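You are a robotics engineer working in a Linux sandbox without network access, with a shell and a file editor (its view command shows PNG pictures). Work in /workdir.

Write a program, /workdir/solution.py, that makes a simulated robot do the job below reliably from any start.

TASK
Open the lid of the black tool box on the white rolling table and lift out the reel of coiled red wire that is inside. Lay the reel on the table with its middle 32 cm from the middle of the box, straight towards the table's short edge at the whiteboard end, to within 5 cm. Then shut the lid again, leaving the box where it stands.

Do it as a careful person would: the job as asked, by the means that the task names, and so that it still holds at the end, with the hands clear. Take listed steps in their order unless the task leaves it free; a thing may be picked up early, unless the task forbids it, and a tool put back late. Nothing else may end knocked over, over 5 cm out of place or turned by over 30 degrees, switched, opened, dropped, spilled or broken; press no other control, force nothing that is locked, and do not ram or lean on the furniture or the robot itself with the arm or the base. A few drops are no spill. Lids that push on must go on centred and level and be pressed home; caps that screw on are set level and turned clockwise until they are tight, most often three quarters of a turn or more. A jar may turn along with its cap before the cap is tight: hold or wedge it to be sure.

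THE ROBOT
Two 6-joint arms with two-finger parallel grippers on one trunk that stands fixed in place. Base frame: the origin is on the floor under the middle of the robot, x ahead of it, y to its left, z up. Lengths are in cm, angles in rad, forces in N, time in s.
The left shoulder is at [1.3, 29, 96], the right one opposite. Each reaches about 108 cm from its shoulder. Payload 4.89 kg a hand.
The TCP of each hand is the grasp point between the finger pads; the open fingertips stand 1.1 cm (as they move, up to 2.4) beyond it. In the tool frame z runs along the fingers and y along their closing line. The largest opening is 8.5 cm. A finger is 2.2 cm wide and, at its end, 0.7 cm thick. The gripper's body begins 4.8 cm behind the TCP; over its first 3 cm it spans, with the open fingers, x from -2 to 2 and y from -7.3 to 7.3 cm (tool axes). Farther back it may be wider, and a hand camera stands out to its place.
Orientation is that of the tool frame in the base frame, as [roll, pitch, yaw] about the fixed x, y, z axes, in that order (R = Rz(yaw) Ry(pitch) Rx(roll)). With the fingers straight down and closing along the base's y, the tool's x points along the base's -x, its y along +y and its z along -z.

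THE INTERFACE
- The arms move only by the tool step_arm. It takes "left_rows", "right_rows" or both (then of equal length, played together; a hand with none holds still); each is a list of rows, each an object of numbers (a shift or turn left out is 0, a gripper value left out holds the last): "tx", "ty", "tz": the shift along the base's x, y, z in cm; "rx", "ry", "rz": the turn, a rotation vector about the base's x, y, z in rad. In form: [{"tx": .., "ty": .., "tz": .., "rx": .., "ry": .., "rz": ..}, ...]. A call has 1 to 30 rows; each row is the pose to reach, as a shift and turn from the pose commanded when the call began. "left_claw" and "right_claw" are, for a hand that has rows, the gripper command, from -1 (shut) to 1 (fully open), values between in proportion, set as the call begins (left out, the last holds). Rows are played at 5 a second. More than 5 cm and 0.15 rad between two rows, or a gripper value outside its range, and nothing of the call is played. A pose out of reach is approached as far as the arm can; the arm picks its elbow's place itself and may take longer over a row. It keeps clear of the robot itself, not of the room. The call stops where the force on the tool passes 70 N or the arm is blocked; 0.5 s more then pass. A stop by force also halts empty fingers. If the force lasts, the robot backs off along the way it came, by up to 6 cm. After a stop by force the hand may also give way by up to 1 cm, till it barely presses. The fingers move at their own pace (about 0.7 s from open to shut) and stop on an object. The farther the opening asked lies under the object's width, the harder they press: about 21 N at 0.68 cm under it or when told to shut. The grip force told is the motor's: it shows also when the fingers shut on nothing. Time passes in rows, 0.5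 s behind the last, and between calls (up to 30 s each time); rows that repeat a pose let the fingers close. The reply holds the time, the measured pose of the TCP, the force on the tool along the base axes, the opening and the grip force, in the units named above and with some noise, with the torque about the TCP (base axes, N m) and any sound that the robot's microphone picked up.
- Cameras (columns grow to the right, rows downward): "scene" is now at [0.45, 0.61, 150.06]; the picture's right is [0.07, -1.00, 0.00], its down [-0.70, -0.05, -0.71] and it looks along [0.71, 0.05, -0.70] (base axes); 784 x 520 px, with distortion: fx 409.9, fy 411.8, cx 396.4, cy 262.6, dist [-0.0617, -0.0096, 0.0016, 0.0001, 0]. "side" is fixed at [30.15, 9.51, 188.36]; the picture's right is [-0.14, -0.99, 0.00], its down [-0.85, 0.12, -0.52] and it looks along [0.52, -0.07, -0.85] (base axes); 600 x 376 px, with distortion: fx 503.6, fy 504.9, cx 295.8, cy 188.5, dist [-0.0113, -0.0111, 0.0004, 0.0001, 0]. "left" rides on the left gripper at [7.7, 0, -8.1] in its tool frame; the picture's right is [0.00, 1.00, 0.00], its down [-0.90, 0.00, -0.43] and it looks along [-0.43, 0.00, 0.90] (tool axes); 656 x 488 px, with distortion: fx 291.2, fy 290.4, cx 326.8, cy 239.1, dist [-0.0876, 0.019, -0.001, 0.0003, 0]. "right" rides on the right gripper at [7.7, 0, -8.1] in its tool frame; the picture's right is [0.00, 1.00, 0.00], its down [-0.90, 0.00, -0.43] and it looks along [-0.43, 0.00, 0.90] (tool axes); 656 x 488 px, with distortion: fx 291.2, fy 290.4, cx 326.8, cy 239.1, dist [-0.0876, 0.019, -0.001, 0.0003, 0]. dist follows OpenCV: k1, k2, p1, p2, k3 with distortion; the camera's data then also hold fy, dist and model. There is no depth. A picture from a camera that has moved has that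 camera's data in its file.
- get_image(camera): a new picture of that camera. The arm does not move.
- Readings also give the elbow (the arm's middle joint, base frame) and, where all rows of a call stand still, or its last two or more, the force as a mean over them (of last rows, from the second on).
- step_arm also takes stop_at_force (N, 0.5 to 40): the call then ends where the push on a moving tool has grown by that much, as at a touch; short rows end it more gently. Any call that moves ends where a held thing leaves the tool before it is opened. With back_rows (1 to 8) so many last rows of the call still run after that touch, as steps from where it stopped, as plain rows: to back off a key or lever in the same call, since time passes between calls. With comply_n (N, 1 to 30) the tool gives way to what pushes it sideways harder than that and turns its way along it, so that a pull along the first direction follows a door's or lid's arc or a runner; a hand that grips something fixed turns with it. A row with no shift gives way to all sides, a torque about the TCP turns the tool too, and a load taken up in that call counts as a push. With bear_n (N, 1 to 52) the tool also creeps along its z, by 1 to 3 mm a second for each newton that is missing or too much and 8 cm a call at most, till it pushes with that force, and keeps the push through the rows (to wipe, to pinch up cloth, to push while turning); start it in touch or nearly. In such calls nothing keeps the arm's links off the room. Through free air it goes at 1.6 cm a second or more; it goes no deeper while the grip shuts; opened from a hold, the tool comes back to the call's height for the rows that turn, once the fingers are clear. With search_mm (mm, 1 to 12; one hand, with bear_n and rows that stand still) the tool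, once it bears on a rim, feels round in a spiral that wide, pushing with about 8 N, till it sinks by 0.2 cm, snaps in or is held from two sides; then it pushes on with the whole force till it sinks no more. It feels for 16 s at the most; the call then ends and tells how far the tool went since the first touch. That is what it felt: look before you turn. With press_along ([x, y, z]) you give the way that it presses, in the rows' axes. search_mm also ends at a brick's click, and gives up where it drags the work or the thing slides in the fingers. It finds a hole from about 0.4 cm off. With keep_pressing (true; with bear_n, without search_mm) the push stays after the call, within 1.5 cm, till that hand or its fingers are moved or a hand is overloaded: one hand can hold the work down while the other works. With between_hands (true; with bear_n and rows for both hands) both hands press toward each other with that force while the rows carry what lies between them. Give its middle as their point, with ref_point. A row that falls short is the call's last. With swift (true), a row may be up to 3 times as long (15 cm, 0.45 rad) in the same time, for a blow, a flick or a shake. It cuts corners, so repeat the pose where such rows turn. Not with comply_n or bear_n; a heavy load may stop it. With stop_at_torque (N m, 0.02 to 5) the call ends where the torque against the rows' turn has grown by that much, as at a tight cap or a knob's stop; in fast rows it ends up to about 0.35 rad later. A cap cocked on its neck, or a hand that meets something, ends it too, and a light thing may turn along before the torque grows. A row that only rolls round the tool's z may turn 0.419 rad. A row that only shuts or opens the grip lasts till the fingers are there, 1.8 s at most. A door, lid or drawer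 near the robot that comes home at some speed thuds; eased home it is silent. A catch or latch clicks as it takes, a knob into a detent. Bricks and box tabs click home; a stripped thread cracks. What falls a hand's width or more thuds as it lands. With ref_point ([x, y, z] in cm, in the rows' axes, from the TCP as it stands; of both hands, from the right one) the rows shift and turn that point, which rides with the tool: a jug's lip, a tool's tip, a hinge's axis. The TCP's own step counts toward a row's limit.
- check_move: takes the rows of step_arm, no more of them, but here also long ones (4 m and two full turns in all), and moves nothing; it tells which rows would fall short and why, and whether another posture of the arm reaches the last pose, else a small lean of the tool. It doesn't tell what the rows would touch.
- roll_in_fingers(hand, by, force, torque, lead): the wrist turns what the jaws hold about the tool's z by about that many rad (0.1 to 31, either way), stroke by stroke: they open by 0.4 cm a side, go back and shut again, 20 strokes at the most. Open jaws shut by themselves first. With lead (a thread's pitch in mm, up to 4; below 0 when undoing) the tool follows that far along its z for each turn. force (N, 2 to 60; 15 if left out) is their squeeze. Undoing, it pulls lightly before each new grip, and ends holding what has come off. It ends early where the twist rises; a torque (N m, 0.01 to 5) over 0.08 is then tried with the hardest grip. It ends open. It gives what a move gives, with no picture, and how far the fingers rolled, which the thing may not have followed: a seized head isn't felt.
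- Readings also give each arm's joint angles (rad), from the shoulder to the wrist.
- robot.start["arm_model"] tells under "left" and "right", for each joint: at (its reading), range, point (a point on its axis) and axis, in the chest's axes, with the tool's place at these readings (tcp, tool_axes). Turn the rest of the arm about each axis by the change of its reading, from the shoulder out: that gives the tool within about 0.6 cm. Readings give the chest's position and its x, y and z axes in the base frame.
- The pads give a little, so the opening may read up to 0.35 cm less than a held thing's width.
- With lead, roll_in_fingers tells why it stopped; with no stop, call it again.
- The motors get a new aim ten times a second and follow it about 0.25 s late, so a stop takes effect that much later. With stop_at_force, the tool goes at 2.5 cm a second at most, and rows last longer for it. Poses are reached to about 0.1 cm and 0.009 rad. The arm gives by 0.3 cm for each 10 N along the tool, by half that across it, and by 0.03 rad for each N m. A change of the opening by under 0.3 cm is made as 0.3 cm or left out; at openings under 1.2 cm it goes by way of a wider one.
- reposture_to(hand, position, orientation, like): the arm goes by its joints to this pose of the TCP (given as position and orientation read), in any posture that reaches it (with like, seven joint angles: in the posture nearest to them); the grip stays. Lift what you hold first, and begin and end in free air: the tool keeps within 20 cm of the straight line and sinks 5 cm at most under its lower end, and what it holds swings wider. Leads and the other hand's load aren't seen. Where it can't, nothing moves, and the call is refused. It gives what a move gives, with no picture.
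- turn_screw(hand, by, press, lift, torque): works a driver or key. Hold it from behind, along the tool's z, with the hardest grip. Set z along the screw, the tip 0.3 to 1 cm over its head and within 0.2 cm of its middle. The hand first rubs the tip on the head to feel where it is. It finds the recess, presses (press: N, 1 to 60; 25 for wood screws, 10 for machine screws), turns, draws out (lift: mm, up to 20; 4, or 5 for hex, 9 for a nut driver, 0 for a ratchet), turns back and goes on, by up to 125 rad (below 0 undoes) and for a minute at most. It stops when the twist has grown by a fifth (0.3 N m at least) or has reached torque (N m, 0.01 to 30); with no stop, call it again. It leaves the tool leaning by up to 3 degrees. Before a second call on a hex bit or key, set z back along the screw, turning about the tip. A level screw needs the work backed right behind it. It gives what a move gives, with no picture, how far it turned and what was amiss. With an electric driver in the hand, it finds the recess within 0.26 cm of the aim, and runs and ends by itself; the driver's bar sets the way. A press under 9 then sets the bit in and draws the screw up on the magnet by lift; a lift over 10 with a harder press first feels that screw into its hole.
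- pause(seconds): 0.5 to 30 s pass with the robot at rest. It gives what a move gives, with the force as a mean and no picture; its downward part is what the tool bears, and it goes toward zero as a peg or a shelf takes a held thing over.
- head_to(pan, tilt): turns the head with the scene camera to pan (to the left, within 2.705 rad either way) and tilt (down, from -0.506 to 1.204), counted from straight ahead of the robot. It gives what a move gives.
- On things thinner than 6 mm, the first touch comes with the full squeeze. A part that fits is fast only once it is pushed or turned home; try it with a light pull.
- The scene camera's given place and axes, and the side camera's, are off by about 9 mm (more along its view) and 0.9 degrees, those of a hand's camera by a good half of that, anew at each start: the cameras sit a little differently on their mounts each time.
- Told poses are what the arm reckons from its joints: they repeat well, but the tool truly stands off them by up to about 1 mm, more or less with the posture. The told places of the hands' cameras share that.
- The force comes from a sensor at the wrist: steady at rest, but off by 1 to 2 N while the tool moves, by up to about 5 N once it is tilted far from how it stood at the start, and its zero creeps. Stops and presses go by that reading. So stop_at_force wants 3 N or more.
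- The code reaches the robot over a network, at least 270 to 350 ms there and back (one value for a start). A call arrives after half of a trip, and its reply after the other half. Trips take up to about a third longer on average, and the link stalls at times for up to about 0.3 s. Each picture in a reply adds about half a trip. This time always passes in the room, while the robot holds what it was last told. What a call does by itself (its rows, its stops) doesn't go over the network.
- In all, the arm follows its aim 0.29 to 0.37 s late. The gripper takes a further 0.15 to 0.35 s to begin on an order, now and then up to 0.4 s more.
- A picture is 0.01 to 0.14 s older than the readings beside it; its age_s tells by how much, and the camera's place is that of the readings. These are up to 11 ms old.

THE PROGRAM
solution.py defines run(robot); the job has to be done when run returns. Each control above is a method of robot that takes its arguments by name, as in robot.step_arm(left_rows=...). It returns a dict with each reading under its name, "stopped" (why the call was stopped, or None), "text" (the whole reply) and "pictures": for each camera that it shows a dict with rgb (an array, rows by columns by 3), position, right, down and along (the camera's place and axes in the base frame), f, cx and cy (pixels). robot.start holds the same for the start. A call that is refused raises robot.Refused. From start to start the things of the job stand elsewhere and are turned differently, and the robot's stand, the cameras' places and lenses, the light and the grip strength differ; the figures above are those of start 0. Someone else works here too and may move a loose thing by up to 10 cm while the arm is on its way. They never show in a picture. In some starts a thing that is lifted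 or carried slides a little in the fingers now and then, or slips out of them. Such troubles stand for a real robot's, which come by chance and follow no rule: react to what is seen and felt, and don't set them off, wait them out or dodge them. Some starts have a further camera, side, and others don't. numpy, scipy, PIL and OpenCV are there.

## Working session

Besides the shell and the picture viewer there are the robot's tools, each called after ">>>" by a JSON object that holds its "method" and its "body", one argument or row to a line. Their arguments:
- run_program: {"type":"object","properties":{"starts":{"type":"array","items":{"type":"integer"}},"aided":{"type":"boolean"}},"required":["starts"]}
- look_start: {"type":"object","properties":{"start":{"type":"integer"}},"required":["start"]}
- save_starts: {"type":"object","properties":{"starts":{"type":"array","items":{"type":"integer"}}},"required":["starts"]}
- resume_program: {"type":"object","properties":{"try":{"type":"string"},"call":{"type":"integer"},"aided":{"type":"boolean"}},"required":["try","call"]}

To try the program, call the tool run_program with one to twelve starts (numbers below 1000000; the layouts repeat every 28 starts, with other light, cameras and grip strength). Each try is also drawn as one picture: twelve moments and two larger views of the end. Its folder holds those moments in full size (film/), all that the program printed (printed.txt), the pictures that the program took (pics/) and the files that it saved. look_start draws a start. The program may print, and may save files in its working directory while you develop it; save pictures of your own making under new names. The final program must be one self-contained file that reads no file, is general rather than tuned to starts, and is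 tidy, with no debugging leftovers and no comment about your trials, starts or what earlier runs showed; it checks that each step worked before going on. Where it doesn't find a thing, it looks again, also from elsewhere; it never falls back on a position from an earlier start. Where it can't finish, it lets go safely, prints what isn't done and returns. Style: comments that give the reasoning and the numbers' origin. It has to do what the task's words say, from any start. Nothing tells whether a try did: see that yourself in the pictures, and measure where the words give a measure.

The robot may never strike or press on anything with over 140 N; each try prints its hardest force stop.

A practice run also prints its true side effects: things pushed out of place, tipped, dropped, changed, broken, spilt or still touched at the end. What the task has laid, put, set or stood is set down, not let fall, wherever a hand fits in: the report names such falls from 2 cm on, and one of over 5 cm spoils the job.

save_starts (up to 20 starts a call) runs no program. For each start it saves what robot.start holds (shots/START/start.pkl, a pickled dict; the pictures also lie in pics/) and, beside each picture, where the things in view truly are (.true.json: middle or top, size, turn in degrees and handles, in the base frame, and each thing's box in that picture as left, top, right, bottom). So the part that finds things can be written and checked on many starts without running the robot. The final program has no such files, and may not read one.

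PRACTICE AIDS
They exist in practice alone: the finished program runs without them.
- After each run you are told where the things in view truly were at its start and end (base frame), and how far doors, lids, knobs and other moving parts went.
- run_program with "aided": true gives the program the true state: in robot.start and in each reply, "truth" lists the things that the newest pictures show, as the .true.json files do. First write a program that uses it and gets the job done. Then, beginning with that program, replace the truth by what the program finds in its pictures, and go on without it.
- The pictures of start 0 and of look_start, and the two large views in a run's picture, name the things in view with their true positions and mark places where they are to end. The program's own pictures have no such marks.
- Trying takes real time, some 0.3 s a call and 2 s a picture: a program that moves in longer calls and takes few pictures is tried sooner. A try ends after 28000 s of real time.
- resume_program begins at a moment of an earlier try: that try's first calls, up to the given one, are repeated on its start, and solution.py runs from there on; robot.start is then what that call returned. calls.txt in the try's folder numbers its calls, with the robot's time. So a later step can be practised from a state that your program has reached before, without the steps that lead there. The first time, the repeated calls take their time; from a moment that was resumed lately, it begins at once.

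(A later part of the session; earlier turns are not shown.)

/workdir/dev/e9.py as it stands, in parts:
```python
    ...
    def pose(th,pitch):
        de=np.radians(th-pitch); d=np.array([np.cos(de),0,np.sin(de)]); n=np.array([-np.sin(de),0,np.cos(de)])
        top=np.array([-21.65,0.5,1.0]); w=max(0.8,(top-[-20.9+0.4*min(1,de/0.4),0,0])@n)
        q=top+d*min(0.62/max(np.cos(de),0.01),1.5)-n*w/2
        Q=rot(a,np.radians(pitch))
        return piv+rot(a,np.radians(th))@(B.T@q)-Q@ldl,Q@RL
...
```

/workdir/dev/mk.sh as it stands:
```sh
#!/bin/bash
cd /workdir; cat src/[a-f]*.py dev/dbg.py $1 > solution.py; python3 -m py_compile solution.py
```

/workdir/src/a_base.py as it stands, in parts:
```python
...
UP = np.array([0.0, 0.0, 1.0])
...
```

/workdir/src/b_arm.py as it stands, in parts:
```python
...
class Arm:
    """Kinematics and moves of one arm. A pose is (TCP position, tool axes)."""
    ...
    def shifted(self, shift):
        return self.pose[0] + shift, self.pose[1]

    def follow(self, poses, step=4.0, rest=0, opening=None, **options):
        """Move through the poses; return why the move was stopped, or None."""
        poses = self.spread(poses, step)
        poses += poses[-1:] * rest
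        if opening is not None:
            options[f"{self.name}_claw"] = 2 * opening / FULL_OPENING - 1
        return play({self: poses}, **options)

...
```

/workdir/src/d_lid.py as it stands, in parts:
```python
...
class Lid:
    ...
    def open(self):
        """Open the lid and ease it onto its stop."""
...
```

>>> {"method": "run_program", "body": {
  "starts": [1,2,4,5,6,7,8,9,10,12,13,14],
  "aided": true
}}

```text
start 1: the program ran to its end; ended at 303 s after 137 calls; force stops 0; side effects: none; picture: runs/026_start1/film.png
truly, at the start (base frame, cm): tool box lid middle [84.9, 32.2, 90.7], turned to -0.0 degrees (shut 0.0, open 105.0); rolling table top top [98.5, 58.2, 74.0], turned -90.0 degrees
truly, at the end (base frame, cm): tool box lid middle [84.9, 32.2, 90.7], turned to -0.0 degrees (shut 0.0, open 105.0); wire reel middle [85.0, -0.1, 75.4], turned -90.0 degrees
truly, parts that move: tool box lid turns from 0 (shut) to 105 (open) degrees: -0 at the start, -0 to 105 on the way, -0 at the end
pads 0.59 [ 0.01 -0.44  0.17] 0.0
pads 0.51 [ 0.38 -0.25 -0.5 ] 0.0
search 1.0 0.73 74.69
table 0.0 88.73
locate 0.99 0.73
survey [-1.38 -0.25  0.  ] -0.15 False
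lip w 3.6 F [-0.5 -1.1 -1.2] angle -0.0 hinge-est [-0.   0.4 -0.1] dyaw 0.1
popped w 0.84 F [2.7  0.87 1.5 ] angle 2.1 hinge-est [ 0.1  0.4 -0.1] dyaw 0.1
propped w 0.84 F [ 1.94 -0.98 -3.89] angle 50.5 hinge-est [-0.   0.4 -0.1] dyaw 0.1 [ 0.02  0.05 -0.3 ]
changed w 1.33 F [-0.12  0.14  0.11] angle 50.3 hinge-est [-0.   0.4 -0.1] dyaw 0.1
open w 5.05 F [ 0.63  0.21 -0.13] angle 105.0 hinge-est [-0.   0.4 -0.1] dyaw 0.1
locate 0.56 0.94
survey [-0.47 -0.07  0.  ] -0.02 True
reel [-0.2  -8.1   0.87  1.61  0.29  0.1 ]
plan left 8 300.0 300.0
reel [-0.05 -7.65  1.21  2.07  0.4   0.11]
gripped 5.61
carried 5.61
landed True [ 0.12 -0.08  0.04] 5.61
reel [ -0.2  -31.8    1.21   2.24   0.4    0.13]
locate 0.56 0.97
survey [-0.43 -0.08  0.  ] -0.01 True
regrip w 1.27 F [0.51 0.11 0.47] angle 105.0 hinge-est [-0.   0.4 -0.1] dyaw 0.1
propped w 1.33 F [-0.63 -1.42 -0.12] angle 50.3 hinge-est [-0.1  0.4 -0.1] dyaw 0.1 [-0.11  0.03 -0.36]
before w 3.56 F [-0.39 -0.16  0.08] angle 50.2 hinge-est [-0.1  0.4 -0.1] dyaw 0.1
felt w 3.56 F [-2.59 -0.27  1.18] angle 50.4 hinge-est [-0.11  0.4  -0.1 ] dyaw 0.1
changed w 0.84 F [-0.01 -0.1   0.14] angle 50.2 hinge-est [-0.11  0.4  -0.1 ] dyaw 0.1
ajar w 0.84 F [-3.1  -0.45 -0.26] angle 2.7 hinge-est [-0.11  0.4  -0.1 ] dyaw 0.1
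away w 3.6 F [ 0.12 -0.63 -1.07] angle 2.3 hinge-est [-0.11  0.4  -0.1 ] dyaw 0.1
   >> 282.8 heard: click
then w 0.0 F [ 0.62  0.97 -0.37] angle -0.0 hinge-est [-0.01  0.4  -0.1 ] dyaw 0.1 -0.01
locate 0.96 0.62
survey [-0.48  0.05  0.  ] -0.14 False
reel [  0.1  -32.25   0.87   1.69   0.29   0.21]
The reel lies on its place and the lid is shut.

start 2: the program ran to its end; ended at 317 s after 133 calls; force stops 0; side effects: none; picture: runs/026_start2/film.png
truly, at the start (base frame, cm): tool box lid middle [88.5, 13.0, 90.7], turned to -0.0 degrees (shut 0.0, open 105.0); rolling table top top [102.1, 39.0, 74.0], turned -90.0 degrees
truly, at the end (base frame, cm): tool box lid middle [88.5, 13.0, 90.7], turned to -0.0 degrees (shut 0.0, open 105.0); wire reel middle [89.2, -19.0, 75.4], turned -90.0 degrees; rolling table top top [102.1, 39.0, 74.0], turned -90.0 degrees
truly, parts that move: tool box lid turns from 0 (shut) to 105 (open) degrees: -0 at the start, -0 to 105 on the way, -0 at the end
pads 0.63 [ 0.31 -0.35  0.52] 0.0
pads 0.62 [ 0.13  0.17 -0.15] 0.0
search 1.0 0.75 75.79
table 0.0 91.95
locate 0.96 0.59
survey [-0.53 -0.64  0.  ] -1.04 False
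lip w 3.6 F [ 3.37  4.82 -0.7 ] angle -0.0 hinge-est [-0.05  0.08 -0.06] dyaw 0.3
popped w 0.84 F [6.39 0.38 1.29] angle 2.1 hinge-est [ 0.15  0.08 -0.06] dyaw 0.3
propped w 0.84 F [ 0.96 -4.35 -3.82] angle 50.4 hinge-est [ 0.05 -0.02 -0.06] dyaw 0.3 [ 0.02 -0.04 -0.34]
changed w 1.32 F [-0.3  -0.07  0.81] angle 50.2 hinge-est [ 0.05 -0.02 -0.06] dyaw 0.3
open w 5.04 F [-2.58 -4.27  1.97] angle 105.0 hinge-est [ 0.05 -0.02 -0.06] dyaw 0.3
locate 0.55 0.89
survey [-0.69 -0.1   0.  ] 0.09 True
reel [-0.05 -8.1   0.83  1.5   0.28  0.12]
plan right -16 210.0 210.0
reel [ 0.1  -8.1   0.45  2.02  0.15  0.11]
gripped 5.6
carried 5.6
landed True [ 0.04  0.   -0.07] 5.6
reel [  0.7  -31.95   0.94   1.89   0.31   0.14]
locate 0.59 0.89
survey [-0.61 -0.09  0.  ] -0.03 True
regrip w 1.27 F [-0.87  0.21 -0.02] angle 105.0 hinge-est [ 0.05 -0.02 -0.06] dyaw 0.3
propped w 1.32 F [ 3.24  1.82 -2.28] angle 50.5 hinge-est [-0.05  0.08 -0.06] dyaw 0.3 [-0.06  0.02 -0.33]
before w 3.56 F [-0.47 -0.81 -0.25] angle 50.4 hinge-est [-0.05  0.08 -0.06] dyaw 0.3
felt w 3.56 F [-1.66 -1.32  0.45] angle 50.4 hinge-est [-0.12  0.08 -0.06] dyaw 0.3
changed w 0.84 F [ 0.22 -0.03  0.54] angle 50.4 hinge-est [-0.12  0.08 -0.06] dyaw 0.3
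ajar w 0.84 F [-0.15  3.3  -0.73] angle 2.6 hinge-est [-0.12  0.18 -0.06] dyaw 0.3
away w 3.6 F [ 2.53  2.88 -1.65] angle 2.3 hinge-est [-0.12  0.18 -0.06] dyaw 0.3
   >> 295.8 heard: click
then w 0.0 F [-0.24 -1.54 -0.95] angle -0.0 hinge-est [-0.12  0.18 -0.06] dyaw 0.3 0.0
locate 0.95 0.62
survey [-0.61  0.08  0.  ] 0.12 False
reel [  0.7  -31.8    0.91   1.59   0.3    0.27]
The reel lies on its place and the lid is shut.

start 4: the program ran to its end; ended at 300 s after 136 calls; force stops 0; side effects: none; picture: runs/026_start4/film.png
truly, at the start (base frame, cm): tool box lid middle [81.2, 7.9, 90.7], turned to -0.0 degrees (shut 0.0, open 105.0)
truly, at the end (base frame, cm): tool box lid middle [81.3, 7.9, 90.7], turned to -0.0 degrees (shut 0.0, open 105.0); wire reel middle [59.0, -14.9, 75.4], turned -135.0 degrees
truly, parts that move: tool box lid turns from 0 (shut) to 105 (open) degrees: -0 at the start, -0 to 105 on the way, -0 at the end
pads 0.53 [ 0.12  0.05 -0.53] 0.0
pads 0.44 [-0.66 -0.09  0.34] 0.0
search 1.0 0.67 74.11
table 0.0 66.68
locate 0.98 0.56
survey [0.15 2.1  0.  ] -0.84 False
lip w 3.6 F [-4.03  0.91  0.1 ] angle -0.0 hinge-est [ 0.02 -0.27 -0.08] dyaw 0.2
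popped w 0.84 F [5.79 1.6  0.79] angle 1.9 hinge-est [ 0.09 -0.34 -0.08] dyaw 0.2
propped w 0.84 F [ 3.78  1.13 -1.49] angle 49.9 hinge-est [ 0.16 -0.27 -0.08] dyaw 0.2 [ 0.01 -0.03 -0.43]
changed w 1.32 F [0.08 0.09 0.26] angle 49.8 hinge-est [ 0.16 -0.27 -0.08] dyaw 0.2
open w 5.04 F [ 4.53 -1.27  1.65] angle 105.0 hinge-est [ 0.24 -0.34 -0.08] dyaw 0.2
locate 0.49 0.98
survey [-0.33  0.01  0.  ] -0.04 True
reel [-0.05 -7.95  1.36  1.67  0.45  0.13]
plan left 0 60.0 60.0
reel [ 0.25 -8.25  1.14  1.84  0.38  0.09]
gripped 5.56
carried 5.56
landed True [ 0.07  0.03 -0.02] 5.56
reel [  0.25 -32.25   1.     1.82   0.33   0.36]
locate 0.49 0.95
survey [-0.27  0.03  0.  ] -0.07 True
regrip w 1.28 F [1.88 0.56 1.48] angle 105.0 hinge-est [ 0.24 -0.34 -0.08] dyaw 0.2
propped w 1.32 F [-2.54 -2.24 -2.5 ] angle 50.2 hinge-est [ 0.09 -0.34 -0.08] dyaw 0.2 [-0.02  0.   -0.35]
before w 3.56 F [ 1.65 -0.99 -0.07] angle 50.1 hinge-est [ 0.09 -0.34 -0.08] dyaw 0.2
felt w 3.56 F [ 0.52 -1.14  0.63] angle 50.0 hinge-est [-0.01 -0.34 -0.08] dyaw 0.2
changed w 0.84 F [-0.22  0.01 -0.03] angle 50.2 hinge-est [-0.01 -0.34 -0.08] dyaw 0.2
ajar w 0.84 F [-4.79  0.5  -0.29] angle 2.5 hinge-est [-0.01 -0.2  -0.08] dyaw -0.3
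away w 3.6 F [-2.41  1.34 -1.17] angle 2.1 hinge-est [-0.01 -0.2  -0.08] dyaw -0.3
   >> 280.3 heard: click
then w 0.0 F [ 0.34  0.86 -1.37] angle -0.0 hinge-est [-0.01 -0.2  -0.08] dyaw -0.3 -0.01
locate 0.96 0.6
survey [-0.46  0.12  0.  ] -0.35 False
reel [  0.25 -31.2    1.05   1.35   0.35   0.22]
The reel lies on its place and the lid is shut.

start 5: the program ran to its end; ended at 319 s after 149 calls; force stops 0; side effects: none; picture: runs/026_start5/film.png
truly, at the start (base frame, cm): tool box lid middle [86.6, 9.6, 90.7], turned to -0.0 degrees (shut 0.0, open 105.0)
truly, at the end (base frame, cm): tool box lid middle [86.7, 9.6, 90.7], turned to -0.0 degrees (shut 0.0, open 105.0); wire reel middle [63.7, -13.1, 75.4], turned -135.0 degrees
truly, parts that move: tool box lid turns from 0 (shut) to 105 (open) degrees: -0 at the start, -0 to 105 on the way, -0 at the end
pads 0.58 [ 0.46  0.59 -0.51] 0.0
pads 0.57 [ 0.42 -0.28 -1.29] 0.0
search 1.0 0.73 74.34
table 0.0 85.26
locate 0.99 0.7
survey [-0.55  1.03  0.  ] -0.06 False
lip w 3.6 F [-1.42  1.12 -0.3 ] angle -0.0 hinge-est [-0.    0.23 -0.08] dyaw 0.4
popped w 0.84 F [3.53 1.07 1.78] angle 1.9 hinge-est [ 0.14  0.23 -0.08] dyaw 0.4
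propped w 0.84 F [ 0.21  0.94 -1.15] angle 49.9 hinge-est [ 0.14  0.23 -0.08] dyaw 0.4 [ 0.04  0.03 -0.5 ]
changed w 1.32 F [0.51 0.39 0.14] angle 49.9 hinge-est [ 0.14  0.23 -0.08] dyaw 0.4
open w 5.04 F [-0.44  0.7   0.39] angle 105.0 hinge-est [ 0.14  0.23 -0.08] dyaw 0.4
locate 0.53 0.99
survey [-0.3  -0.01  0.  ] 0.19 True
reel [-0.05 -7.95  0.86  1.54  0.29  0.09]
plan left 0 60.0 60.0
reel [ 0.25 -7.95  1.24  1.94  0.41  0.25]
gripped 5.56
Looking for the reel again, as the left hand ended 24.7 cm off its aim (stopped in row 8 (left hand): the held thing left the tool; the commanded pose is now the measured one).
reel [ 0.25 -7.8   1.21  1.88  0.4   0.23]
plan left 0 60.0 60.0
reel [ 0.25 -7.8   1.27  1.85  0.42  0.21]
gripped 5.56
carried 5.56
landed True [ 0.04 -0.03  0.4 ] 5.56
reel [ -0.05 -32.25   0.67   2.     0.22   0.21]
locate 0.55 0.99
survey [-0.29 -0.03  0.  ] 0.13 True
regrip w 1.28 F [1.83 0.99 1.65] angle 104.9 hinge-est [ 0.14  0.23 -0.08] dyaw 0.4
propped w 1.32 F [ 0.54 -2.68 -0.42] angle 50.3 hinge-est [-0.    0.23 -0.08] dyaw 0.4 [-0.09  0.   -0.41]
before w 3.56 F [ 0.68 -0.25  0.22] angle 50.2 hinge-est [-0.    0.23 -0.08] dyaw 0.4
felt w 3.56 F [-0.17 -0.4   0.02] angle 50.1 hinge-est [-0.05  0.23 -0.08] dyaw 0.4
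changed w 0.84 F [ 0.5  -0.26  0.49] angle 50.0 hinge-est [-0.05  0.23 -0.08] dyaw 0.4
ajar w 0.84 F [-2.67 -1.64  0.88] angle 2.6 hinge-est [-0.05  0.23 -0.08] dyaw -0.0
away w 3.6 F [-0.51 -0.5  -0.64] angle 2.2 hinge-est [-0.05  0.23 -0.08] dyaw -0.0
   >> 300.7 heard: click
then w 0.0 F [ 0.27 -0.56 -0.44] angle -0.0 hinge-est [-0.05  0.23 -0.08] dyaw -0.0 0.0
locate 0.97 0.72
survey [-0.44  0.09  0.  ] -0.21 False
reel [ -0.2  -31.95   0.78   1.47   0.26   0.27]
The reel lies on its place and the lid is shut.

start 6: the program ran to its end; ended at 434 s after 187 calls; force stops 0; side effects: none; picture: runs/026_start6/film.png
truly, at the start (base frame, cm): tool box lid middle [84.9, 23.4, 90.7], turned to -0.0 degrees (shut 0.0, open 105.0); rolling table top top [98.5, 49.4, 74.0], turned -90.0 degrees
truly, at the end (base frame, cm): tool box lid middle [84.8, 23.2, 90.7], turned to -0.0 degrees (shut 0.0, open 105.0); wire reel middle [85.8, -9.2, 75.4], turned -89.0 degrees; rolling table top top [98.5, 49.4, 74.0], turned -90.0 degrees
truly, parts that move: tool box lid turns from 0 (shut) to 105 (open) degrees: -0 at the start, -0 to 105 on the way, -0 at the end
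  0.12 -0.15] dyaw -0.6
propped w 0.83 F [ 2.58 -2.   -3.83] angle 49.8 hinge-est [ 0.08  0.12 -0.15] dyaw -0.6 [ 0.05  0.08 -0.56]
changed w 1.33 F [ 0.36 -0.   -0.04] angle 49.8 hinge-est [ 0.08  0.12 -0.15] dyaw -0.6
open w 5.04 F [ 1.21  0.99 -0.04] angle 105.0 hinge-est [ 0.08  0.12 -0.15] dyaw -0.6
locate 0.59 0.92
survey [ 0.03 -0.04  0.  ] 0.3 True
reel [ 0.55 -8.1   0.64  1.32  0.21  0.12]
plan left -24 120.0 120.0
reel [ 0.1  -7.2   0.26  0.78  0.09  0.05]
reel [ 0.1  -7.2   0.26  0.78  0.09  0.05]
reel [ 0.7  -7.8   0.4   1.02  0.13  0.1 ]
plan left -24 120.0 120.0
reel [ 0.1  -7.05  0.25  0.49  0.08  0.07]
reel [ 0.1  -7.05  0.25  0.49  0.08  0.07]
reel [ 0.4  -7.95  0.35  1.44  0.12  0.1 ]
plan left -24 120.0 120.0
reel [ 0.1  -7.2   0.26  0.84  0.09  0.07]
reel [ 0.1  -7.2   0.26  0.84  0.09  0.07]
reel [ 0.55 -7.95  0.58  1.3   0.19  0.1 ]
plan left -24 120.0 120.0
reel [ 0.25 -7.5   0.29  1.46  0.1   0.07]
reel [ 0.25 -7.5   0.29  1.46  0.1   0.07]
reel [ 0.55 -7.95  0.3   1.26  0.1   0.1 ]
plan left -24 120.0 120.0
reel [ 0.25 -7.35  0.19  1.22  0.06  0.06]
reel [ 0.25 -7.35  0.19  1.22  0.06  0.06]
reel [ 0.4  -7.95  0.35  1.47  0.12  0.11]
plan left -24 120.0 120.0
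reel [ 0.25 -7.35  0.12  1.29  0.04  0.05]
reel [ 0.25 -7.35  0.12  1.29  0.04  0.05]
reel [ 0.4  -7.95  0.39  1.48  0.13  0.11]
plan left -24 120.0 120.0
reel [ 0.25 -7.2   0.3   0.95  0.1   0.1 ]
gripped 5.59
carried 5.59
landed True [-0.   -0.09 -0.05] 5.59
reel [  0.55 -32.25   0.33   1.79   0.11   0.13]
locate 0.63 0.92
survey [-0.02 -0.04  0.  ] 0.24 True
regrip w 1.27 F [2.2  0.05 1.42] angle 105.0 hinge-est [ 0.08  0.12 -0.15] dyaw -0.6
propped w 1.33 F [ 0.71  1.29 -0.32] angle 50.3 hinge-est [-0.03  0.02 -0.15] dyaw -0.6 [-0.04  0.03 -0.37]
before w 3.56 F [ 0.43  0.63 -0.1 ] angle 50.2 hinge-est [-0.03  0.02 -0.15] dyaw -0.6
felt w 3.56 F [-0.47  0.73  0.8 ] angle 50.3 hinge-est [-0.05  0.02 -0.15] dyaw -0.6
changed w 0.83 F [0.05 0.05 0.01] angle 50.3 hinge-est [-0.05  0.02 -0.15] dyaw -0.6
ajar w 0.83 F [-3.31 -1.32  0.14] angle 2.7 hinge-est [-0.15  0.02 -0.15] dyaw -0.0
away w 3.59 F [-0.43 -1.14 -0.3 ] angle 2.0 hinge-est [-0.15  0.02 -0.15] dyaw -0.0
   >> 407.7 heard: click
then w 0.0 F [ 0.38  0.06 -0.5 ] angle -0.0 hinge-est [-0.15  0.02 -0.15] dyaw -0.0 -0.02
locate 0.87 0.53
survey [-0.12 -0.13  0.  ] 0.4 False
reel [  0.7  -32.4    0.23   1.17   0.08   0.16]
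reel [  0.55 -32.1    0.57   1.45   0.19   0.41]
The reel lies on its place and the lid is shut.

start 7: the program ran to its end; ended at 302 s after 136 calls; force stops 0; side effects: none; picture: runs/026_start7/film.png
truly, at the start (base frame, cm): tool box lid middle [84.9, 28.1, 90.7], turned to -0.0 degrees (shut 0.0, open 105.0); rolling table top top [98.5, 54.1, 74.0], turned -90.0 degrees
truly, at the end (base frame, cm): tool box lid middle [84.8, 28.1, 90.7], turned to -0.0 degrees (shut 0.0, open 105.0); wire reel middle [84.4, -3.7, 75.4], turned -60.0 degrees; rolling table top top [98.5, 54.1, 74.0], turned -90.0 degrees
truly, parts that move: tool box lid turns from 0 (shut) to 105 (open) degrees: -0 at the start, -0 to 105 on the way, -0 at the end
pads 0.63 [ 0.44  0.6  -0.44] 0.0
pads 0.62 [ 0.2  -0.16 -0.4 ] 0.0
search 1.0 0.8 77.09
table 0.0 90.7
locate 0.88 0.47
survey [-0.33  0.01  0.  ] 1.44 False
lip w 3.59 F [-2.14 -4.38 -4.1 ] angle -0.0 hinge-est [-0.   -0.39 -0.09] dyaw -0.5
popped w 0.86 F [ 2.97 -0.11 -0.54] angle 2.0 hinge-est [ 0.1  -0.39 -0.09] dyaw -0.5
propped w 0.86 F [ 2.76  1.03 -1.31] angle 50.4 hinge-est [ 0.1  -0.29 -0.09] dyaw -0.5 [ 0.01 -0.02 -0.4 ]
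changed w 1.33 F [0.87 0.36 0.12] angle 50.2 hinge-est [-0.   -0.29 -0.09] dyaw -0.5
open w 5.03 F [2.17 2.71 1.17] angle 105.0 hinge-est [-0.   -0.29 -0.09] dyaw -0.5
locate 0.51 0.92
survey [-1.    0.03  0.  ] 0.3 True
reel [-0.5  -7.95  0.95  1.56  0.32  0.12]
plan left 8 300.0 330.0
reel [-0.05 -8.25  1.33  1.77  0.44  0.08]
gripped 5.58
carried 5.58
landed True [ 0.03 -0.16  0.04] 5.58
reel [ -1.1  -31.95   0.7    1.93   0.23   0.15]
locate 0.56 0.91
survey [-0.91  0.02  0.  ] 0.21 True
regrip w 1.29 F [ 0.16 -0.32  0.28] angle 105.0 hinge-est [-0.   -0.29 -0.09] dyaw -0.5
propped w 1.33 F [-0.3  -1.4  -1.09] angle 50.2 hinge-est [-0.1  -0.39 -0.09] dyaw -0.5 [-0.05  0.08 -0.46]
before w 3.63 F [ 0.6  -0.55 -0.32] angle 50.2 hinge-est [-0.1  -0.39 -0.09] dyaw -0.5
felt w 3.63 F [ 0.39 -0.64  0.58] angle 50.2 hinge-est [-0.09 -0.39 -0.09] dyaw -0.5
changed w 0.86 F [-0.54 -0.76  0.47] angle 50.4 hinge-est [-0.09 -0.39 -0.09] dyaw -0.5
ajar w 0.86 F [-4.62 -2.   -1.49] angle 2.8 hinge-est [-0.19 -0.39 -0.09] dyaw -0.5
away w 3.59 F [-1.23 -2.93 -2.13] angle 1.7 hinge-est [-0.09 -0.39 -0.09] dyaw -0.5
   >> 282.1 heard: click
then w 0.0 F [0.3  0.86 0.17] angle -0.0 hinge-est [-0.09 -0.39 -0.09] dyaw -0.5 0.0
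locate 0.92 0.49
survey [-1.01 -0.04  0.  ] 0.33 False
reel [ -0.5  -31.35   0.57   1.38   0.19   0.23]
The reel lies on its place and the lid is shut.

start 8: the program ran to its end; ended at 303 s after 138 calls; force stops 0; side effects: none; picture: runs/026_start8/film.png
truly, at the start (base frame, cm): tool box lid middle [85.2, 11.0, 90.7], turned to -0.0 degrees (shut 0.0, open 105.0)
truly, at the end (base frame, cm): tool box lid middle [85.2, 11.1, 90.7], turned to -0.0 degrees (shut 0.0, open 105.0); wire reel middle [63.0, -12.6, 75.4], turned -135.0 degrees
truly, parts that move: tool box lid turns from 0 (shut) to 105 (open) degrees: -0 at the start, -0 to 105 on the way, -0 at the end
pads 0.54 [-0.38 -0.04  0.45] 0.0
pads 0.5 [ 0.05 -0.26 -1.37] 0.0
search 1.0 0.77 73.08
table 0.0 77.65
locate 1.0 0.46
survey [3.63 1.21 0.  ] -1.65 False
lip w 3.6 F [-2.19  0.2  -1.7 ] angle -0.0 hinge-est [-0.01  0.15 -0.11] dyaw 0.2
popped w 0.84 F [5.08 1.74 2.16] angle 2.0 hinge-est [ 0.13  0.15 -0.11] dyaw 0.2
propped w 0.84 F [ 1.83 -0.25 -1.79] angle 50.8 hinge-est [-0.01  0.15 -0.11] dyaw 0.2 [ 0.06 -0.02 -0.38]
changed w 1.32 F [-0.58  0.04  1.45] angle 50.5 hinge-est [-0.01  0.15 -0.11] dyaw 0.2
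open w 5.04 F [0.59 0.61 0.35] angle 105.0 hinge-est [-0.01  0.15 -0.11] dyaw 0.2
locate 0.57 0.93
survey [-0.24  0.08  0.  ] -0.17 True
reel [-0.05 -7.95  0.97  1.58  0.32  0.11]
plan left 0 60.0 60.0
reel [-0.05 -7.8   1.05  1.73  0.35  0.1 ]
gripped 5.56
carried 5.56
landed True [ 0.03 -0.16  0.59] 5.56
reel [  0.85 -32.4    0.77   1.9    0.26   0.32]
locate 0.54 0.94
survey [-0.29  0.1   0.  ] -0.15 True
regrip w 1.27 F [0.8  0.28 0.74] angle 105.0 hinge-est [-0.01  0.15 -0.11] dyaw 0.2
propped w 1.32 F [-0.04 -1.3  -0.58] angle 50.3 hinge-est [-0.15  0.15 -0.11] dyaw 0.2 [-0.03  0.04 -0.5 ]
before w 3.67 F [ 0.5  -0.08 -0.87] angle 50.2 hinge-est [-0.15  0.15 -0.11] dyaw 0.2
felt w 3.67 F [-0.21  0.35  0.43] angle 50.2 hinge-est [-0.06  0.15 -0.11] dyaw 0.2
changed w 0.84 F [-0.25 -0.15 -0.02] angle 50.3 hinge-est [-0.06  0.15 -0.11] dyaw 0.2
ajar w 0.84 F [-2.7   0.37 -0.09] angle 2.6 hinge-est [-0.06  0.15 -0.11] dyaw -0.2
away w 3.6 F [-0.48 -0.   -1.12] angle 2.3 hinge-est [-0.06  0.15 -0.11] dyaw -0.2
   >> 284.1 heard: click
then w 0.0 F [-0.55 -0.5   0.38] angle -0.0 hinge-est [-0.06  0.15 -0.11] dyaw -0.2 0.0
locate 0.97 0.76
survey [-0.43  0.11  0.  ] -0.07 False
reel [  1.   -32.1    0.76   1.46   0.25   0.26]
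The reel lies on its place and the lid is shut.

start 9: the program ran to its end; ended at 337 s after 148 calls; force stops 0; side effects: none; picture: runs/026_start9/film.png
truly, at the start (base frame, cm): tool box lid middle [86.1, 13.0, 90.7], turned to -0.0 degrees (shut 0.0, open 105.0); rolling table top top [99.7, 39.0, 74.0], turned -90.0 degrees
truly, at the end (base frame, cm): tool box lid middle [86.1, 13.1, 90.7], turned to -0.0 degrees (shut 0.0, open 105.0); wire reel middle [85.9, -18.8, 75.4], turned -87.0 degrees; rolling table top top [99.7, 39.0, 74.0], turned -90.0 degrees
truly, parts that move: tool box lid turns from 0 (shut) to 105 (open) degrees: -0 at the start, -0 to 105 on the way, -0 at the end
pads 0.58 [-0.01 -0.14 -0.63] 0.0
pads 0.62 [ 0.08  0.05 -0.35] 0.0
search 1.0 0.7 75.75
table 0.0 88.53
locate 0.92 0.51
survey [0.8  0.04 0.  ] 0.6 False
lip w 3.61 F [-0.59 -1.8   1.5 ] angle -0.0 hinge-est [-0.03  0.12 -0.05] dyaw 0.2
popped w 0.85 F [2.82 0.32 2.75] angle 2.2 hinge-est [ 0.07  0.12 -0.05] dyaw 0.2
propped w 0.85 F [ 2.01 -0.65 -4.45] angle 50.3 hinge-est [ 0.07  0.12 -0.05] dyaw 0.2 [ 0.06  0.04 -0.26]
changed w 1.31 F [ 0.14 -0.24  0.04] angle 50.2 hinge-est [ 0.07  0.12 -0.05] dyaw 0.2
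open w 5.04 F [-0.21  0.97 -0.08] angle 105.0 hinge-est [ 0.07  0.02 -0.05] dyaw 0.2
locate 0.51 0.94
survey [-0.48 -0.07  0.  ] 0.09 True
reel [ 0.1  -8.1   0.66  1.35  0.22  0.12]
plan right -16 240.0 240.0
reel [ 0.25 -8.1   0.62  1.89  0.21  0.12]
gripped 5.57
   >> 171.3 heard: thud
Looking for the reel again, as the right hand ended 23.4 cm off its aim (stopped in row 12 (right hand): the held thing left the tool; the commanded pose is now the measured one).
reel [ 0.1  -7.95  0.38  1.88  0.13  0.1 ]
plan right -16 240.0 240.0
reel [-0.05 -8.1   0.66  1.69  0.22  0.1 ]
gripped 5.57
carried 5.57
landed True [-0.    0.05  0.05] 5.57
reel [ -0.2  -31.8    1.03   1.77   0.34   0.14]
locate 0.54 0.91
survey [-0.16 -0.08  0.  ] 0.15 True
regrip w 1.29 F [0.9  0.13 0.76] angle 105.0 hinge-est [ 0.07  0.02 -0.05] dyaw 0.2
propped w 1.31 F [ 2.85 -2.88 -1.11] angle 50.4 hinge-est [-0.03  0.12 -0.05] dyaw 0.2 [ 0.04 -0.03 -0.22]
before w 3.63 F [-0.39  0.1  -1.48] angle 50.4 hinge-est [-0.03  0.12 -0.05] dyaw 0.2
felt w 3.63 F [-1.09 -0.3  -1.08] angle 50.4 hinge-est [-0.1   0.12 -0.05] dyaw 0.2
changed w 0.85 F [0.29 0.2  1.26] angle 50.3 hinge-est [-0.1   0.12 -0.05] dyaw 0.2
ajar w 0.85 F [-1.98 -2.06  1.1 ] angle 2.6 hinge-est [-0.2   0.22 -0.05] dyaw 0.2
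away w 3.61 F [ 0.52 -0.76  0.01] angle 2.4 hinge-est [-0.2   0.22 -0.05] dyaw 0.2
   >> 316.6 heard: click
then w 0.0 F [-0.78  0.74  0.01] angle -0.0 hinge-est [-0.1   0.22 -0.05] dyaw 0.2 0.0
locate 0.91 0.52
survey [-0.36  0.1   0.  ] -0.02 False
reel [ -0.35 -31.65   0.52   1.22   0.17   0.34]
The reel lies on its place and the lid is shut.

start 10: the program ran to its end; ended at 299 s after 137 calls; force stops 0; side effects: none; picture: runs/026_start10/film.png
truly, at the start (base frame, cm): tool box lid middle [84.9, -10.4, 90.7], turned to -0.0 degrees (shut 0.0, open 105.0); rolling table top top [98.5, 15.6, 74.0], turned -90.0 degrees
truly, at the end (base frame, cm): tool box lid middle [84.9, -10.4, 90.7], turned to -0.0 degrees (shut 0.0, open 105.0); wire reel middle [84.1, -42.3, 75.4], turned -89.0 degrees; rolling table top top [98.5, 15.6, 74.0], turned -90.0 degrees
truly, parts that move: tool box lid turns from 0 (shut) to 105 (open) degrees: -0 at the start, -0 to 105 on the way, -0 at the end
pads 0.55 [-0.19  0.19 -0.04] 0.0
pads 0.57 [ 0.26  0.   -0.73] 0.0
search 1.0 0.78 74.78
table 0.0 90.77
locate 0.98 0.52
survey [2.44 2.08 0.  ] 1.12 False
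lip w 3.6 F [-1.31  2.5  -0.3 ] angle -0.0 hinge-est [ 0.01 -0.35 -0.05] dyaw 0.2
popped w 0.84 F [ 5.    1.13 -0.58] angle 2.2 hinge-est [ 0.11 -0.45 -0.05] dyaw 0.2
propped w 0.84 F [ 3.68  3.01 -2.24] angle 50.4 hinge-est [ 0.01 -0.35 -0.05] dyaw 0.2 [ 0.05  0.01 -0.32]
changed w 1.33 F [-0.07 -0.31  1.11] angle 50.3 hinge-est [ 0.01 -0.35 -0.05] dyaw 0.2
open w 5.04 F [1.54 0.81 1.8 ] angle 105.0 hinge-est [ 0.01 -0.35 -0.05] dyaw 0.2
locate 0.51 0.91
survey [-0.22  0.11  0.  ] -0.29 True
reel [ 0.25 -7.95  0.96  1.54  0.32  0.11]
plan right 0 60.0 60.0
reel [-0.05 -8.1   0.88  1.67  0.29  0.1 ]
gripped 5.56
carried 5.56
landed True [0.04 0.1  0.05] 5.56
reel [ -0.95 -32.25   0.74   1.78   0.25   0.09]
locate 0.53 0.91
survey [-0.22  0.12  0.  ] -0.22 True
regrip w 1.29 F [-0.29 -0.08 -0.03] angle 105.0 hinge-est [ 0.01 -0.35 -0.05] dyaw 0.2
propped w 1.33 F [-0.41 -1.32 -1.25] angle 50.3 hinge-est [ 0.01 -0.35 -0.05] dyaw 0.2 [-0.1  -0.01 -0.3 ]
before w 3.57 F [2.01 0.35 0.05] angle 50.3 hinge-est [ 0.01 -0.35 -0.05] dyaw 0.2
felt w 3.57 F [0.31 0.84 0.75] angle 50.3 hinge-est [-0.08 -0.35 -0.05] dyaw 0.2
changed w 0.84 F [ 0.46 -0.25  0.48] angle 50.3 hinge-est [-0.08 -0.35 -0.05] dyaw 0.2
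ajar w 0.84 F [-4.76 -0.34 -0.63] angle 2.7 hinge-est [-0.18 -0.45 -0.05] dyaw 0.2
away w 3.6 F [-1.77  0.35 -0.82] angle 2.3 hinge-est [-0.08 -0.45 -0.05] dyaw 0.2
   >> 279.5 heard: click
then w 0.0 F [-0.77 -1.14 -0.72] angle -0.0 hinge-est [-0.08 -0.45 -0.05] dyaw 0.2 -0.04
locate 0.92 0.61
survey [-0.31  0.02  0.  ] -0.26 False
reel [ -0.65 -31.35   1.29   1.53   0.43   0.26]
The reel lies on its place and the lid is shut.

start 12: the program ran to its end; ended at 338 s after 148 calls; force stops 0; side effects: none; picture: runs/026_start12/film.png
truly, at the start (base frame, cm): tool box lid middle [84.9, -6.0, 90.7], turned to -0.0 degrees (shut 0.0, open 105.0); rolling table top top [98.5, 20.0, 74.0], turned -90.0 degrees
truly, at the end (base frame, cm): tool box lid middle [84.8, -6.1, 90.7], turned to -0.0 degrees (shut 0.0, open 105.0); wire reel middle [85.6, -38.2, 75.4], turned -92.0 degrees; rolling table top top [98.5, 20.0, 74.0], turned -90.0 degrees
truly, parts that move: tool box lid turns from 0 (shut) to 105 (open) degrees: -0 at the start, -0 to 105 on the way, -0 at the end
pads 0.59 [-0.28 -0.23 -0.09] 0.0
pads 0.53 [-0.72  0.    0.05] 0.0
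search 1.0 0.72 75.43
table 0.0 89.3
locate 0.91 0.61
survey [-1.04 -0.56  0.  ] -1.24 False
lip w 3.6 F [-0.31  2.4   3.3 ] angle -0.0 hinge-est [ 0.01  0.16 -0.03] dyaw 0.2
popped w 0.84 F [ 5.5   0.25 -0.23] angle 1.9 hinge-est [ 0.11  0.06 -0.03] dyaw 0.2
propped w 0.84 F [ 2.35  1.61 -5.28] angle 50.6 hinge-est [ 0.01  0.16 -0.03] dyaw 0.2 [-0.02  0.05 -0.21]
changed w 1.32 F [-0.4  -0.07  1.47] angle 50.4 hinge-est [ 0.01  0.16 -0.03] dyaw 0.2
open w 5.04 F [ 1.2  -0.13 -1.2 ] angle 105.0 hinge-est [ 0.01  0.06 -0.03] dyaw 0.2
locate 0.54 0.92
survey [-0.63 -0.02  0.  ] 0.07 True
reel [-0.05 -8.1   0.62  1.61  0.21  0.09]
plan right 0 300.0 300.0
reel [-0.05 -8.1   0.96  1.69  0.32  0.11]
gripped 5.56
   >> 172.8 heard: thud
Looking for the reel again, as the right hand ended 2.6 cm off its aim (stopped in row 26 (right hand): the held thing left the tool; the commanded pose is now the measured one).
reel [  0.25 -25.95   0.66   2.31   0.22   0.12]
plan right 8 60.0 60.0
reel [  0.4  -26.1    1.13   2.05   0.38   0.2 ]
gripped 5.6
carried 5.6
landed True [0.03 0.01 0.01] 5.6
reel [  0.7  -32.25   1.69   2.1    0.56   0.19]
locate 0.53 0.92
survey [-0.65 -0.    0.  ] -0.04 True
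regrip w 1.28 F [1.49 0.37 1.41] angle 105.0 hinge-est [ 0.01  0.06 -0.03] dyaw 0.2
propped w 1.32 F [0.34 0.73 1.74] angle 50.0 hinge-est [ 0.01  0.06 -0.03] dyaw 0.2 [ 0.02 -0.03 -0.41]
before w 3.56 F [ 0.09  0.16 -0.14] angle 50.0 hinge-est [ 0.01  0.06 -0.03] dyaw 0.2
felt w 3.56 F [-0.71  0.26  0.56] angle 50.1 hinge-est [ 0.05  0.06 -0.03] dyaw 0.2
changed w 0.84 F [-0.19  0.02  0.01] angle 50.1 hinge-est [ 0.05  0.06 -0.03] dyaw 0.2
ajar w 0.84 F [-2.69  0.5   2.01] angle 2.6 hinge-est [-0.05  0.06 -0.03] dyaw 0.2
away w 3.6 F [-0.47  0.84  1.42] angle 1.9 hinge-est [-0.05  0.06 -0.03] dyaw 0.2
   >> 317.1 heard: click
then w 0.0 F [-0.17 -0.26 -0.88] angle -0.0 hinge-est [-0.05  0.06 -0.03] dyaw 0.2 0.02
locate 0.89 0.46
survey [-0.57 -0.09  0.  ] -0.05 False
reel [  1.   -31.95   1.21   1.79   0.4    0.32]
The reel lies on its place and the lid is shut.

start 13: the program ran to its end; ended at 318 s after 139 calls; force stops 1, the hardest at 70 N; side effects: none; picture: runs/026_start13/film.png
truly, at the start (base frame, cm): tool box lid middle [85.4, 13.0, 90.7], turned to -0.0 degrees (shut 0.0, open 105.0); rolling table top top [99.0, 39.0, 74.0], turned -90.0 degrees
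truly, at the end (base frame, cm): tool box lid middle [85.4, 13.1, 90.7], turned to -0.0 degrees (shut 0.0, open 105.0); wire reel middle [85.2, -18.5, 75.4], turned -90.0 degrees; rolling table top top [99.0, 39.0, 74.0], turned -90.0 degrees
truly, parts that move: tool box lid turns from 0 (shut) to 105 (open) degrees: -0 at the start, -0 to 105 on the way, -0 at the end
pads 0.54 [-0.31 -0.32 -0.48] 0.0
pads 0.58 [-0.14 -0.41  0.25] 0.0
search 1.0 0.61 75.6
table 0.0 88.89
locate 0.96 0.54
survey [-1.34  1.96  0.  ] 1.09 False
lip w 3.6 F [ 0.7  1.1 -1.1] angle -0.0 hinge-est [-0.06 -0.13  0.02] dyaw -0.2
popped w 0.85 F [ 4.5   1.4  -1.33] angle 2.4 hinge-est [ 0.04 -0.03  0.02] dyaw -0.2
propped w 0.85 F [ 2.89 -2.46 -1.93] angle 49.8 hinge-est [ 0.14 -0.13  0.02] dyaw -0.2 [ 0.02 -0.05 -0.48]
changed w 1.33 F [0.54 0.04 0.13] angle 49.8 hinge-est [ 0.14 -0.13  0.02] dyaw -0.2
open w 5.04 F [ 1.31 -0.22  0.92] angle 105.0 hinge-est [ 0.14 -0.13  0.02] dyaw -0.2
locate 0.52 0.94
survey [-0.83  0.01  0.  ] 0.44 True
reel [-0.35 -7.95  1.02  1.5   0.34  0.1 ]
plan right -16 240.0 240.0
reel [ 0.1  -8.25  0.67  1.81  0.22  0.1 ]
gripped 5.56
carried 5.56
landed True [0.01 0.06 0.01] 5.56
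reel [ -0.5  -31.65   0.85   1.87   0.28   0.14]
locate 0.52 0.94
survey [-0.94  0.02  0.  ] 0.01 True
regrip w 1.27 F [ 1.69 -0.23  1.24] angle 105.0 hinge-est [ 0.14 -0.13  0.02] dyaw -0.2
propped w 1.33 F [-0.25 -0.54 -2.12] angle 50.2 hinge-est [ 0.04 -0.03  0.02] dyaw -0.2 [ 0.01 -0.04 -0.36]
before w 3.56 F [ 0.33 -0.85  1.44] angle 50.1 hinge-est [ 0.04 -0.03  0.02] dyaw -0.2
felt w 3.56 F [ 0.03 -0.65  1.84] angle 50.1 hinge-est [-0.07 -0.03  0.02] dyaw -0.2
changed w 0.85 F [ 0.42 -0.02  0.14] angle 50.1 hinge-est [-0.07 -0.03  0.02] dyaw 0.4
ajar w 0.85 F [-2.95 -0.23 -1.3 ] angle 2.6 hinge-est [-0.17 -0.03  0.02] dyaw -0.2
away w 3.6 F [-0.25  0.93 -1.93] angle 2.4 hinge-est [-0.17 -0.03  0.02] dyaw -0.2
   >> 298.0 heard: click
   >> 298.0 stops so far: 1, the hardest at 70 N
   >> 299.5 stops so far: 1, the hardest at 70 N
   >> 301.1 stops so far: 1, the hardest at 70 N
   >> 303.8 stops so far: 1, the hardest at 70 N
   >> 305.3 stops so far: 1, the hardest at 70 N
then w 0.0 F [-0.65  0.23 -1.23] angle -0.0 hinge-est [-0.17 -0.03  0.02] dyaw -0.2 -0.02
   >> 307.3 stops so far: 1, the hardest at 70 N
   >> 308.8 stops so far: 1, the hardest at 70 N
   >> 310.5 stops so far: 1, the hardest at 70 N
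   >> 312.1 stops so far: 1, the hardest at 70 N
locate 0.94 0.47
survey [-1.09  0.07  0.  ] 0.32 False
reel [ -0.35 -31.2    0.84   1.25   0.28   0.27]
   >> 316.9 stops so far: 1, the hardest at 70 N
   >> 318.1 stops so far: 1, the hardest at 70 N
The reel lies on its place and the lid is shut.

start 14: the program ran to its end; ended at 298 s after 134 calls; force stops 0; side effects: none; picture: runs/026_start14/film.png
truly, at the start (base frame, cm): tool box lid middle [84.9, -6.1, 90.7], turned to -0.0 degrees (shut 0.0, open 105.0); rolling table top top [98.5, 19.9, 74.0], turned -90.0 degrees
truly, at the end (base frame, cm): tool box lid middle [84.8, -6.1, 90.7], turned to -0.0 degrees (shut 0.0, open 105.0); wire reel middle [85.8, -37.9, 75.4], turned -90.0 degrees; rolling table top top [98.5, 19.9, 74.0], turned -90.0 degrees
truly, parts that move: tool box lid turns from 0 (shut) to 105 (open) degrees: -0 at the start, -0 to 105 on the way, -0 at the end
pads 0.57 [-0.55  0.44  0.52] 0.0
pads 0.59 [ 0.07  0.48 -0.38] 0.0
search 1.0 0.86 75.35
table 0.0 91.93
locate 0.96 0.54
survey [-1.28 -0.93  0.  ] -1.07 False
lip w 3.6 F [ 1.89 -2.91  1.3 ] angle -0.0 hinge-est [ 0.01 -0.23 -0.08] dyaw -0.3
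popped w 0.84 F [ 5.68  0.01 -0.23] angle 1.9 hinge-est [ 0.11 -0.23 -0.08] dyaw -0.3
propped w 0.84 F [ 0.87  2.87 -5.42] angle 50.4 hinge-est [ 0.11 -0.13 -0.08] dyaw -0.3 [-0.   -0.02 -0.22]
changed w 1.32 F [0.01 0.05 0.29] angle 50.2 hinge-est [ 0.11 -0.13 -0.08] dyaw -0.3
open w 5.04 F [-1.33  2.81 -2.23] angle 105.0 hinge-est [ 0.11 -0.13 -0.08] dyaw -0.3
locate 0.48 0.98
survey [-0.63  0.12  0.  ] -0.11 True
reel [-0.5  -7.95  0.67  1.47  0.22  0.08]
plan right 0 60.0 60.0
reel [-0.05 -8.25  0.95  1.93  0.32  0.09]
gripped 5.6
carried 5.6
landed True [0.05 0.11 0.01] 5.6
reel [  0.55 -32.25   0.69   1.76   0.23   0.12]
locate 0.51 0.99
survey [-0.66  0.12  0.  ] -0.07 True
regrip w 1.28 F [1.96 0.46 1.25] angle 105.0 hinge-est [ 0.11 -0.13 -0.08] dyaw -0.3
propped w 1.32 F [2.8  1.16 1.19] angle 50.1 hinge-est [ 0.01 -0.13 -0.08] dyaw -0.3 [-0.04  0.01 -0.3 ]
before w 3.56 F [ 0.27  0.12 -1.77] angle 50.0 hinge-est [ 0.01 -0.13 -0.08] dyaw -0.3
felt w 3.56 F [-0.33  0.22 -0.47] angle 50.1 hinge-est [-0.06 -0.13 -0.08] dyaw -0.3
changed w 0.84 F [-0.58 -0.02  0.21] angle 50.3 hinge-est [-0.06 -0.13 -0.08] dyaw -0.3
ajar w 0.84 F [-1.69 -1.54  2.21] angle 2.7 hinge-est [-0.16 -0.23 -0.08] dyaw -0.3
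away w 3.6 F [ 0.95 -1.75  1.31] angle 2.3 hinge-est [-0.16 -0.23 -0.08] dyaw -0.3
   >> 277.7 heard: click
then w 0.0 F [-1.24  0.56  0.41] angle -0.0 hinge-est [-0.16 -0.23 -0.08] dyaw -0.3 0.0
locate 0.96 0.53
survey [-0.75  0.    0.  ] 0.09 False
reel [  0.7  -31.2    0.52   1.23   0.17   0.28]
The reel lies on its place and the lid is shut.
```

```bash
cd /workdir && tail -32 runs/026_start13/calls.txt | cut -c1-260; ls runs/026_start6/pics | grep left.png
```

```text
108 251.5 s step_arm
109 253.0 s step_arm
110 257.3 s step_arm
111 257.6 s get_image
112 258.9 s step_arm
113 260.5 s step_arm
114 263.3 s step_arm
115 263.7 s get_image
116 266.3 s step_arm
117 270.6 s step_arm
118 275.4 s step_arm
119 275.8 s get_image
120 278.9 s step_arm
121 281.6 s step_arm
122 282.0 s get_image
123 287.1 s step_arm
124 288.7 s step_arm
125 292.1 s step_arm
126 293.6 s step_arm
127 298.0 s step_arm
128 299.5 s step_arm
129 301.1 s step_arm
130 303.8 s step_arm
131 305.3 s step_arm
132 305.7 s get_image
133 307.3 s step_arm
134 308.8 s step_arm
135 310.5 s step_arm
136 312.1 s step_arm
137 312.4 s get_image
138 316.9 s step_arm
139 318.1 s step_arm
000_left.png
003_left.png
017_left.png
087_left.png
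092_left.png
097_left.png
102_left.png
107_left.png
112_left.png
117_left.png
121_left.png
126_left.png
131_left.png
135_left.png
140_left.png
145_left.png
149_left.png
164_left.png
168_left.png
219_left.png
223_left.png
```

```bash
cd /workdir && cat > dev/r6.py <<'E'

def run(robot):
    arms=[Arm(robot,'left'),Arm(robot,'right')]
    h=min(arms,key=lambda a:a.measured[0][2])
    f=robot.step_arm
    def g(**k):
        r=f(**k); print('   ',r['time_s'],r['stopped'],r[h.name+'_position'],r[h.name+'_force'],r.get('heard'),r.get('stops so far')); return r
    robot.step_arm=g
    z=h.pose[0][2]
    h.follow([h.shifted(-1.1*UP)],step=0.5)
    for i in range(14):
        h.follow([h.shifted(-0.1*UP)],rest=1)
E
dev/mk.sh dev/r6.py
```

```text
(no output)
```

>>> {"method": "resume_program", "body": {
  "try": "runs/026_start13",
  "call": 126
}}

```text
start 13: the program ran to its end; ended at 315 s after 15 calls; force stops 0; side effects: tool box lid is still touched; picture: runs/027_start13/film.png
truly, at the start (base frame, cm): tool box lid middle [85.4, 13.0, 90.7], turned to -0.0 degrees (shut 0.0, open 105.0); rolling table top top [99.0, 39.0, 74.0], turned -90.0 degrees
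truly, at the end (base frame, cm): tool box lid middle [85.4, 13.1, 90.7], turned to -0.0 degrees (shut 0.0, open 105.0); wire reel middle [85.2, -18.5, 75.4], turned -90.0 degrees; rolling table top top [99.0, 39.0, 74.0], turned -90.0 degrees; tool box middle [85.5, 13.1, 80.1], turned -90.0 degrees; aluminium profile middle [69.7, 44.4, 77.0], turned -107.0 degrees; aluminium profile middle [69.7, 44.5, 75.0], turned -107.0 degrees; corner bracket middle [93.3, 44.6, 75.6], turned -65.0 degrees; rolling table middle [99.0, 39.0, 39.5], turned -90.0 degrees
truly, parts that move: tool box lid turns from 0 (shut) to 105 (open) degrees: -0 at the start, -0 to 105 on the way, -0 at the end
    295.2 None [79.35, 13.78, 95.33] [0.0, 0.8, -0.8] None None
    296.6 None [79.34, 13.77, 95.19] [0.3, 1.1, -0.5] None None
    298.0 None [79.34, 13.77, 95.15] [0.4, 1.2, 0.9] None None
    299.3 None [79.33, 13.79, 95.14] [0.8, 0.7, 1.4] None None
    300.6 None [79.31, 13.79, 95.1] [0.4, 0.8, 3.2] None None
    302.0 None [79.29, 13.76, 95.05] [-0.2, 1.3, 4.7] None None
    303.4 None [79.3, 13.76, 95.05] [-2.4, 1.1, 5.5] None None
    304.8 None [79.29, 13.76, 95.02] [-2.8, 1.4, 7.3] None None
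    306.2 None [79.29, 13.79, 94.98] [-3.5, 1.6, 8.6] None None
    307.6 None [79.28, 13.79, 94.94] [-3.6, 1.7, 10.2] None None
    309.0 None [79.27, 13.79, 94.93] [-3.3, 1.3, 10.7] None None
    310.4 None [79.32, 13.77, 94.45] [-2.3, 1.1, 6.0] click None
    311.7 None [79.32, 13.77, 94.45] [-2.9, 1.0, 8.5] None None
    313.1 None [79.32, 13.77, 94.44] [-3.3, 1.6, 10.5] None None
    314.4 None [79.31, 13.77, 94.44] [-3.2, 1.2, 12.3] None None
```

```bash
cd /workdir && python3 - <<'E'
from PIL import Image
import numpy as np
fs=['runs/026_start6/pics/087_left.png','runs/026_start6/pics/092_left.png','runs/026_start6/pics/164_left.png','runs/026_start6/pics/219_left.png']
ims=[np.array(Image.open(f).convert('RGB').resize((918,683))) for f in fs]
Image.fromarray(np.vstack([np.hstack(ims[:2]),np.hstack(ims[2:])])).save('dev/v.png')
E
```

```text
(no output)
```

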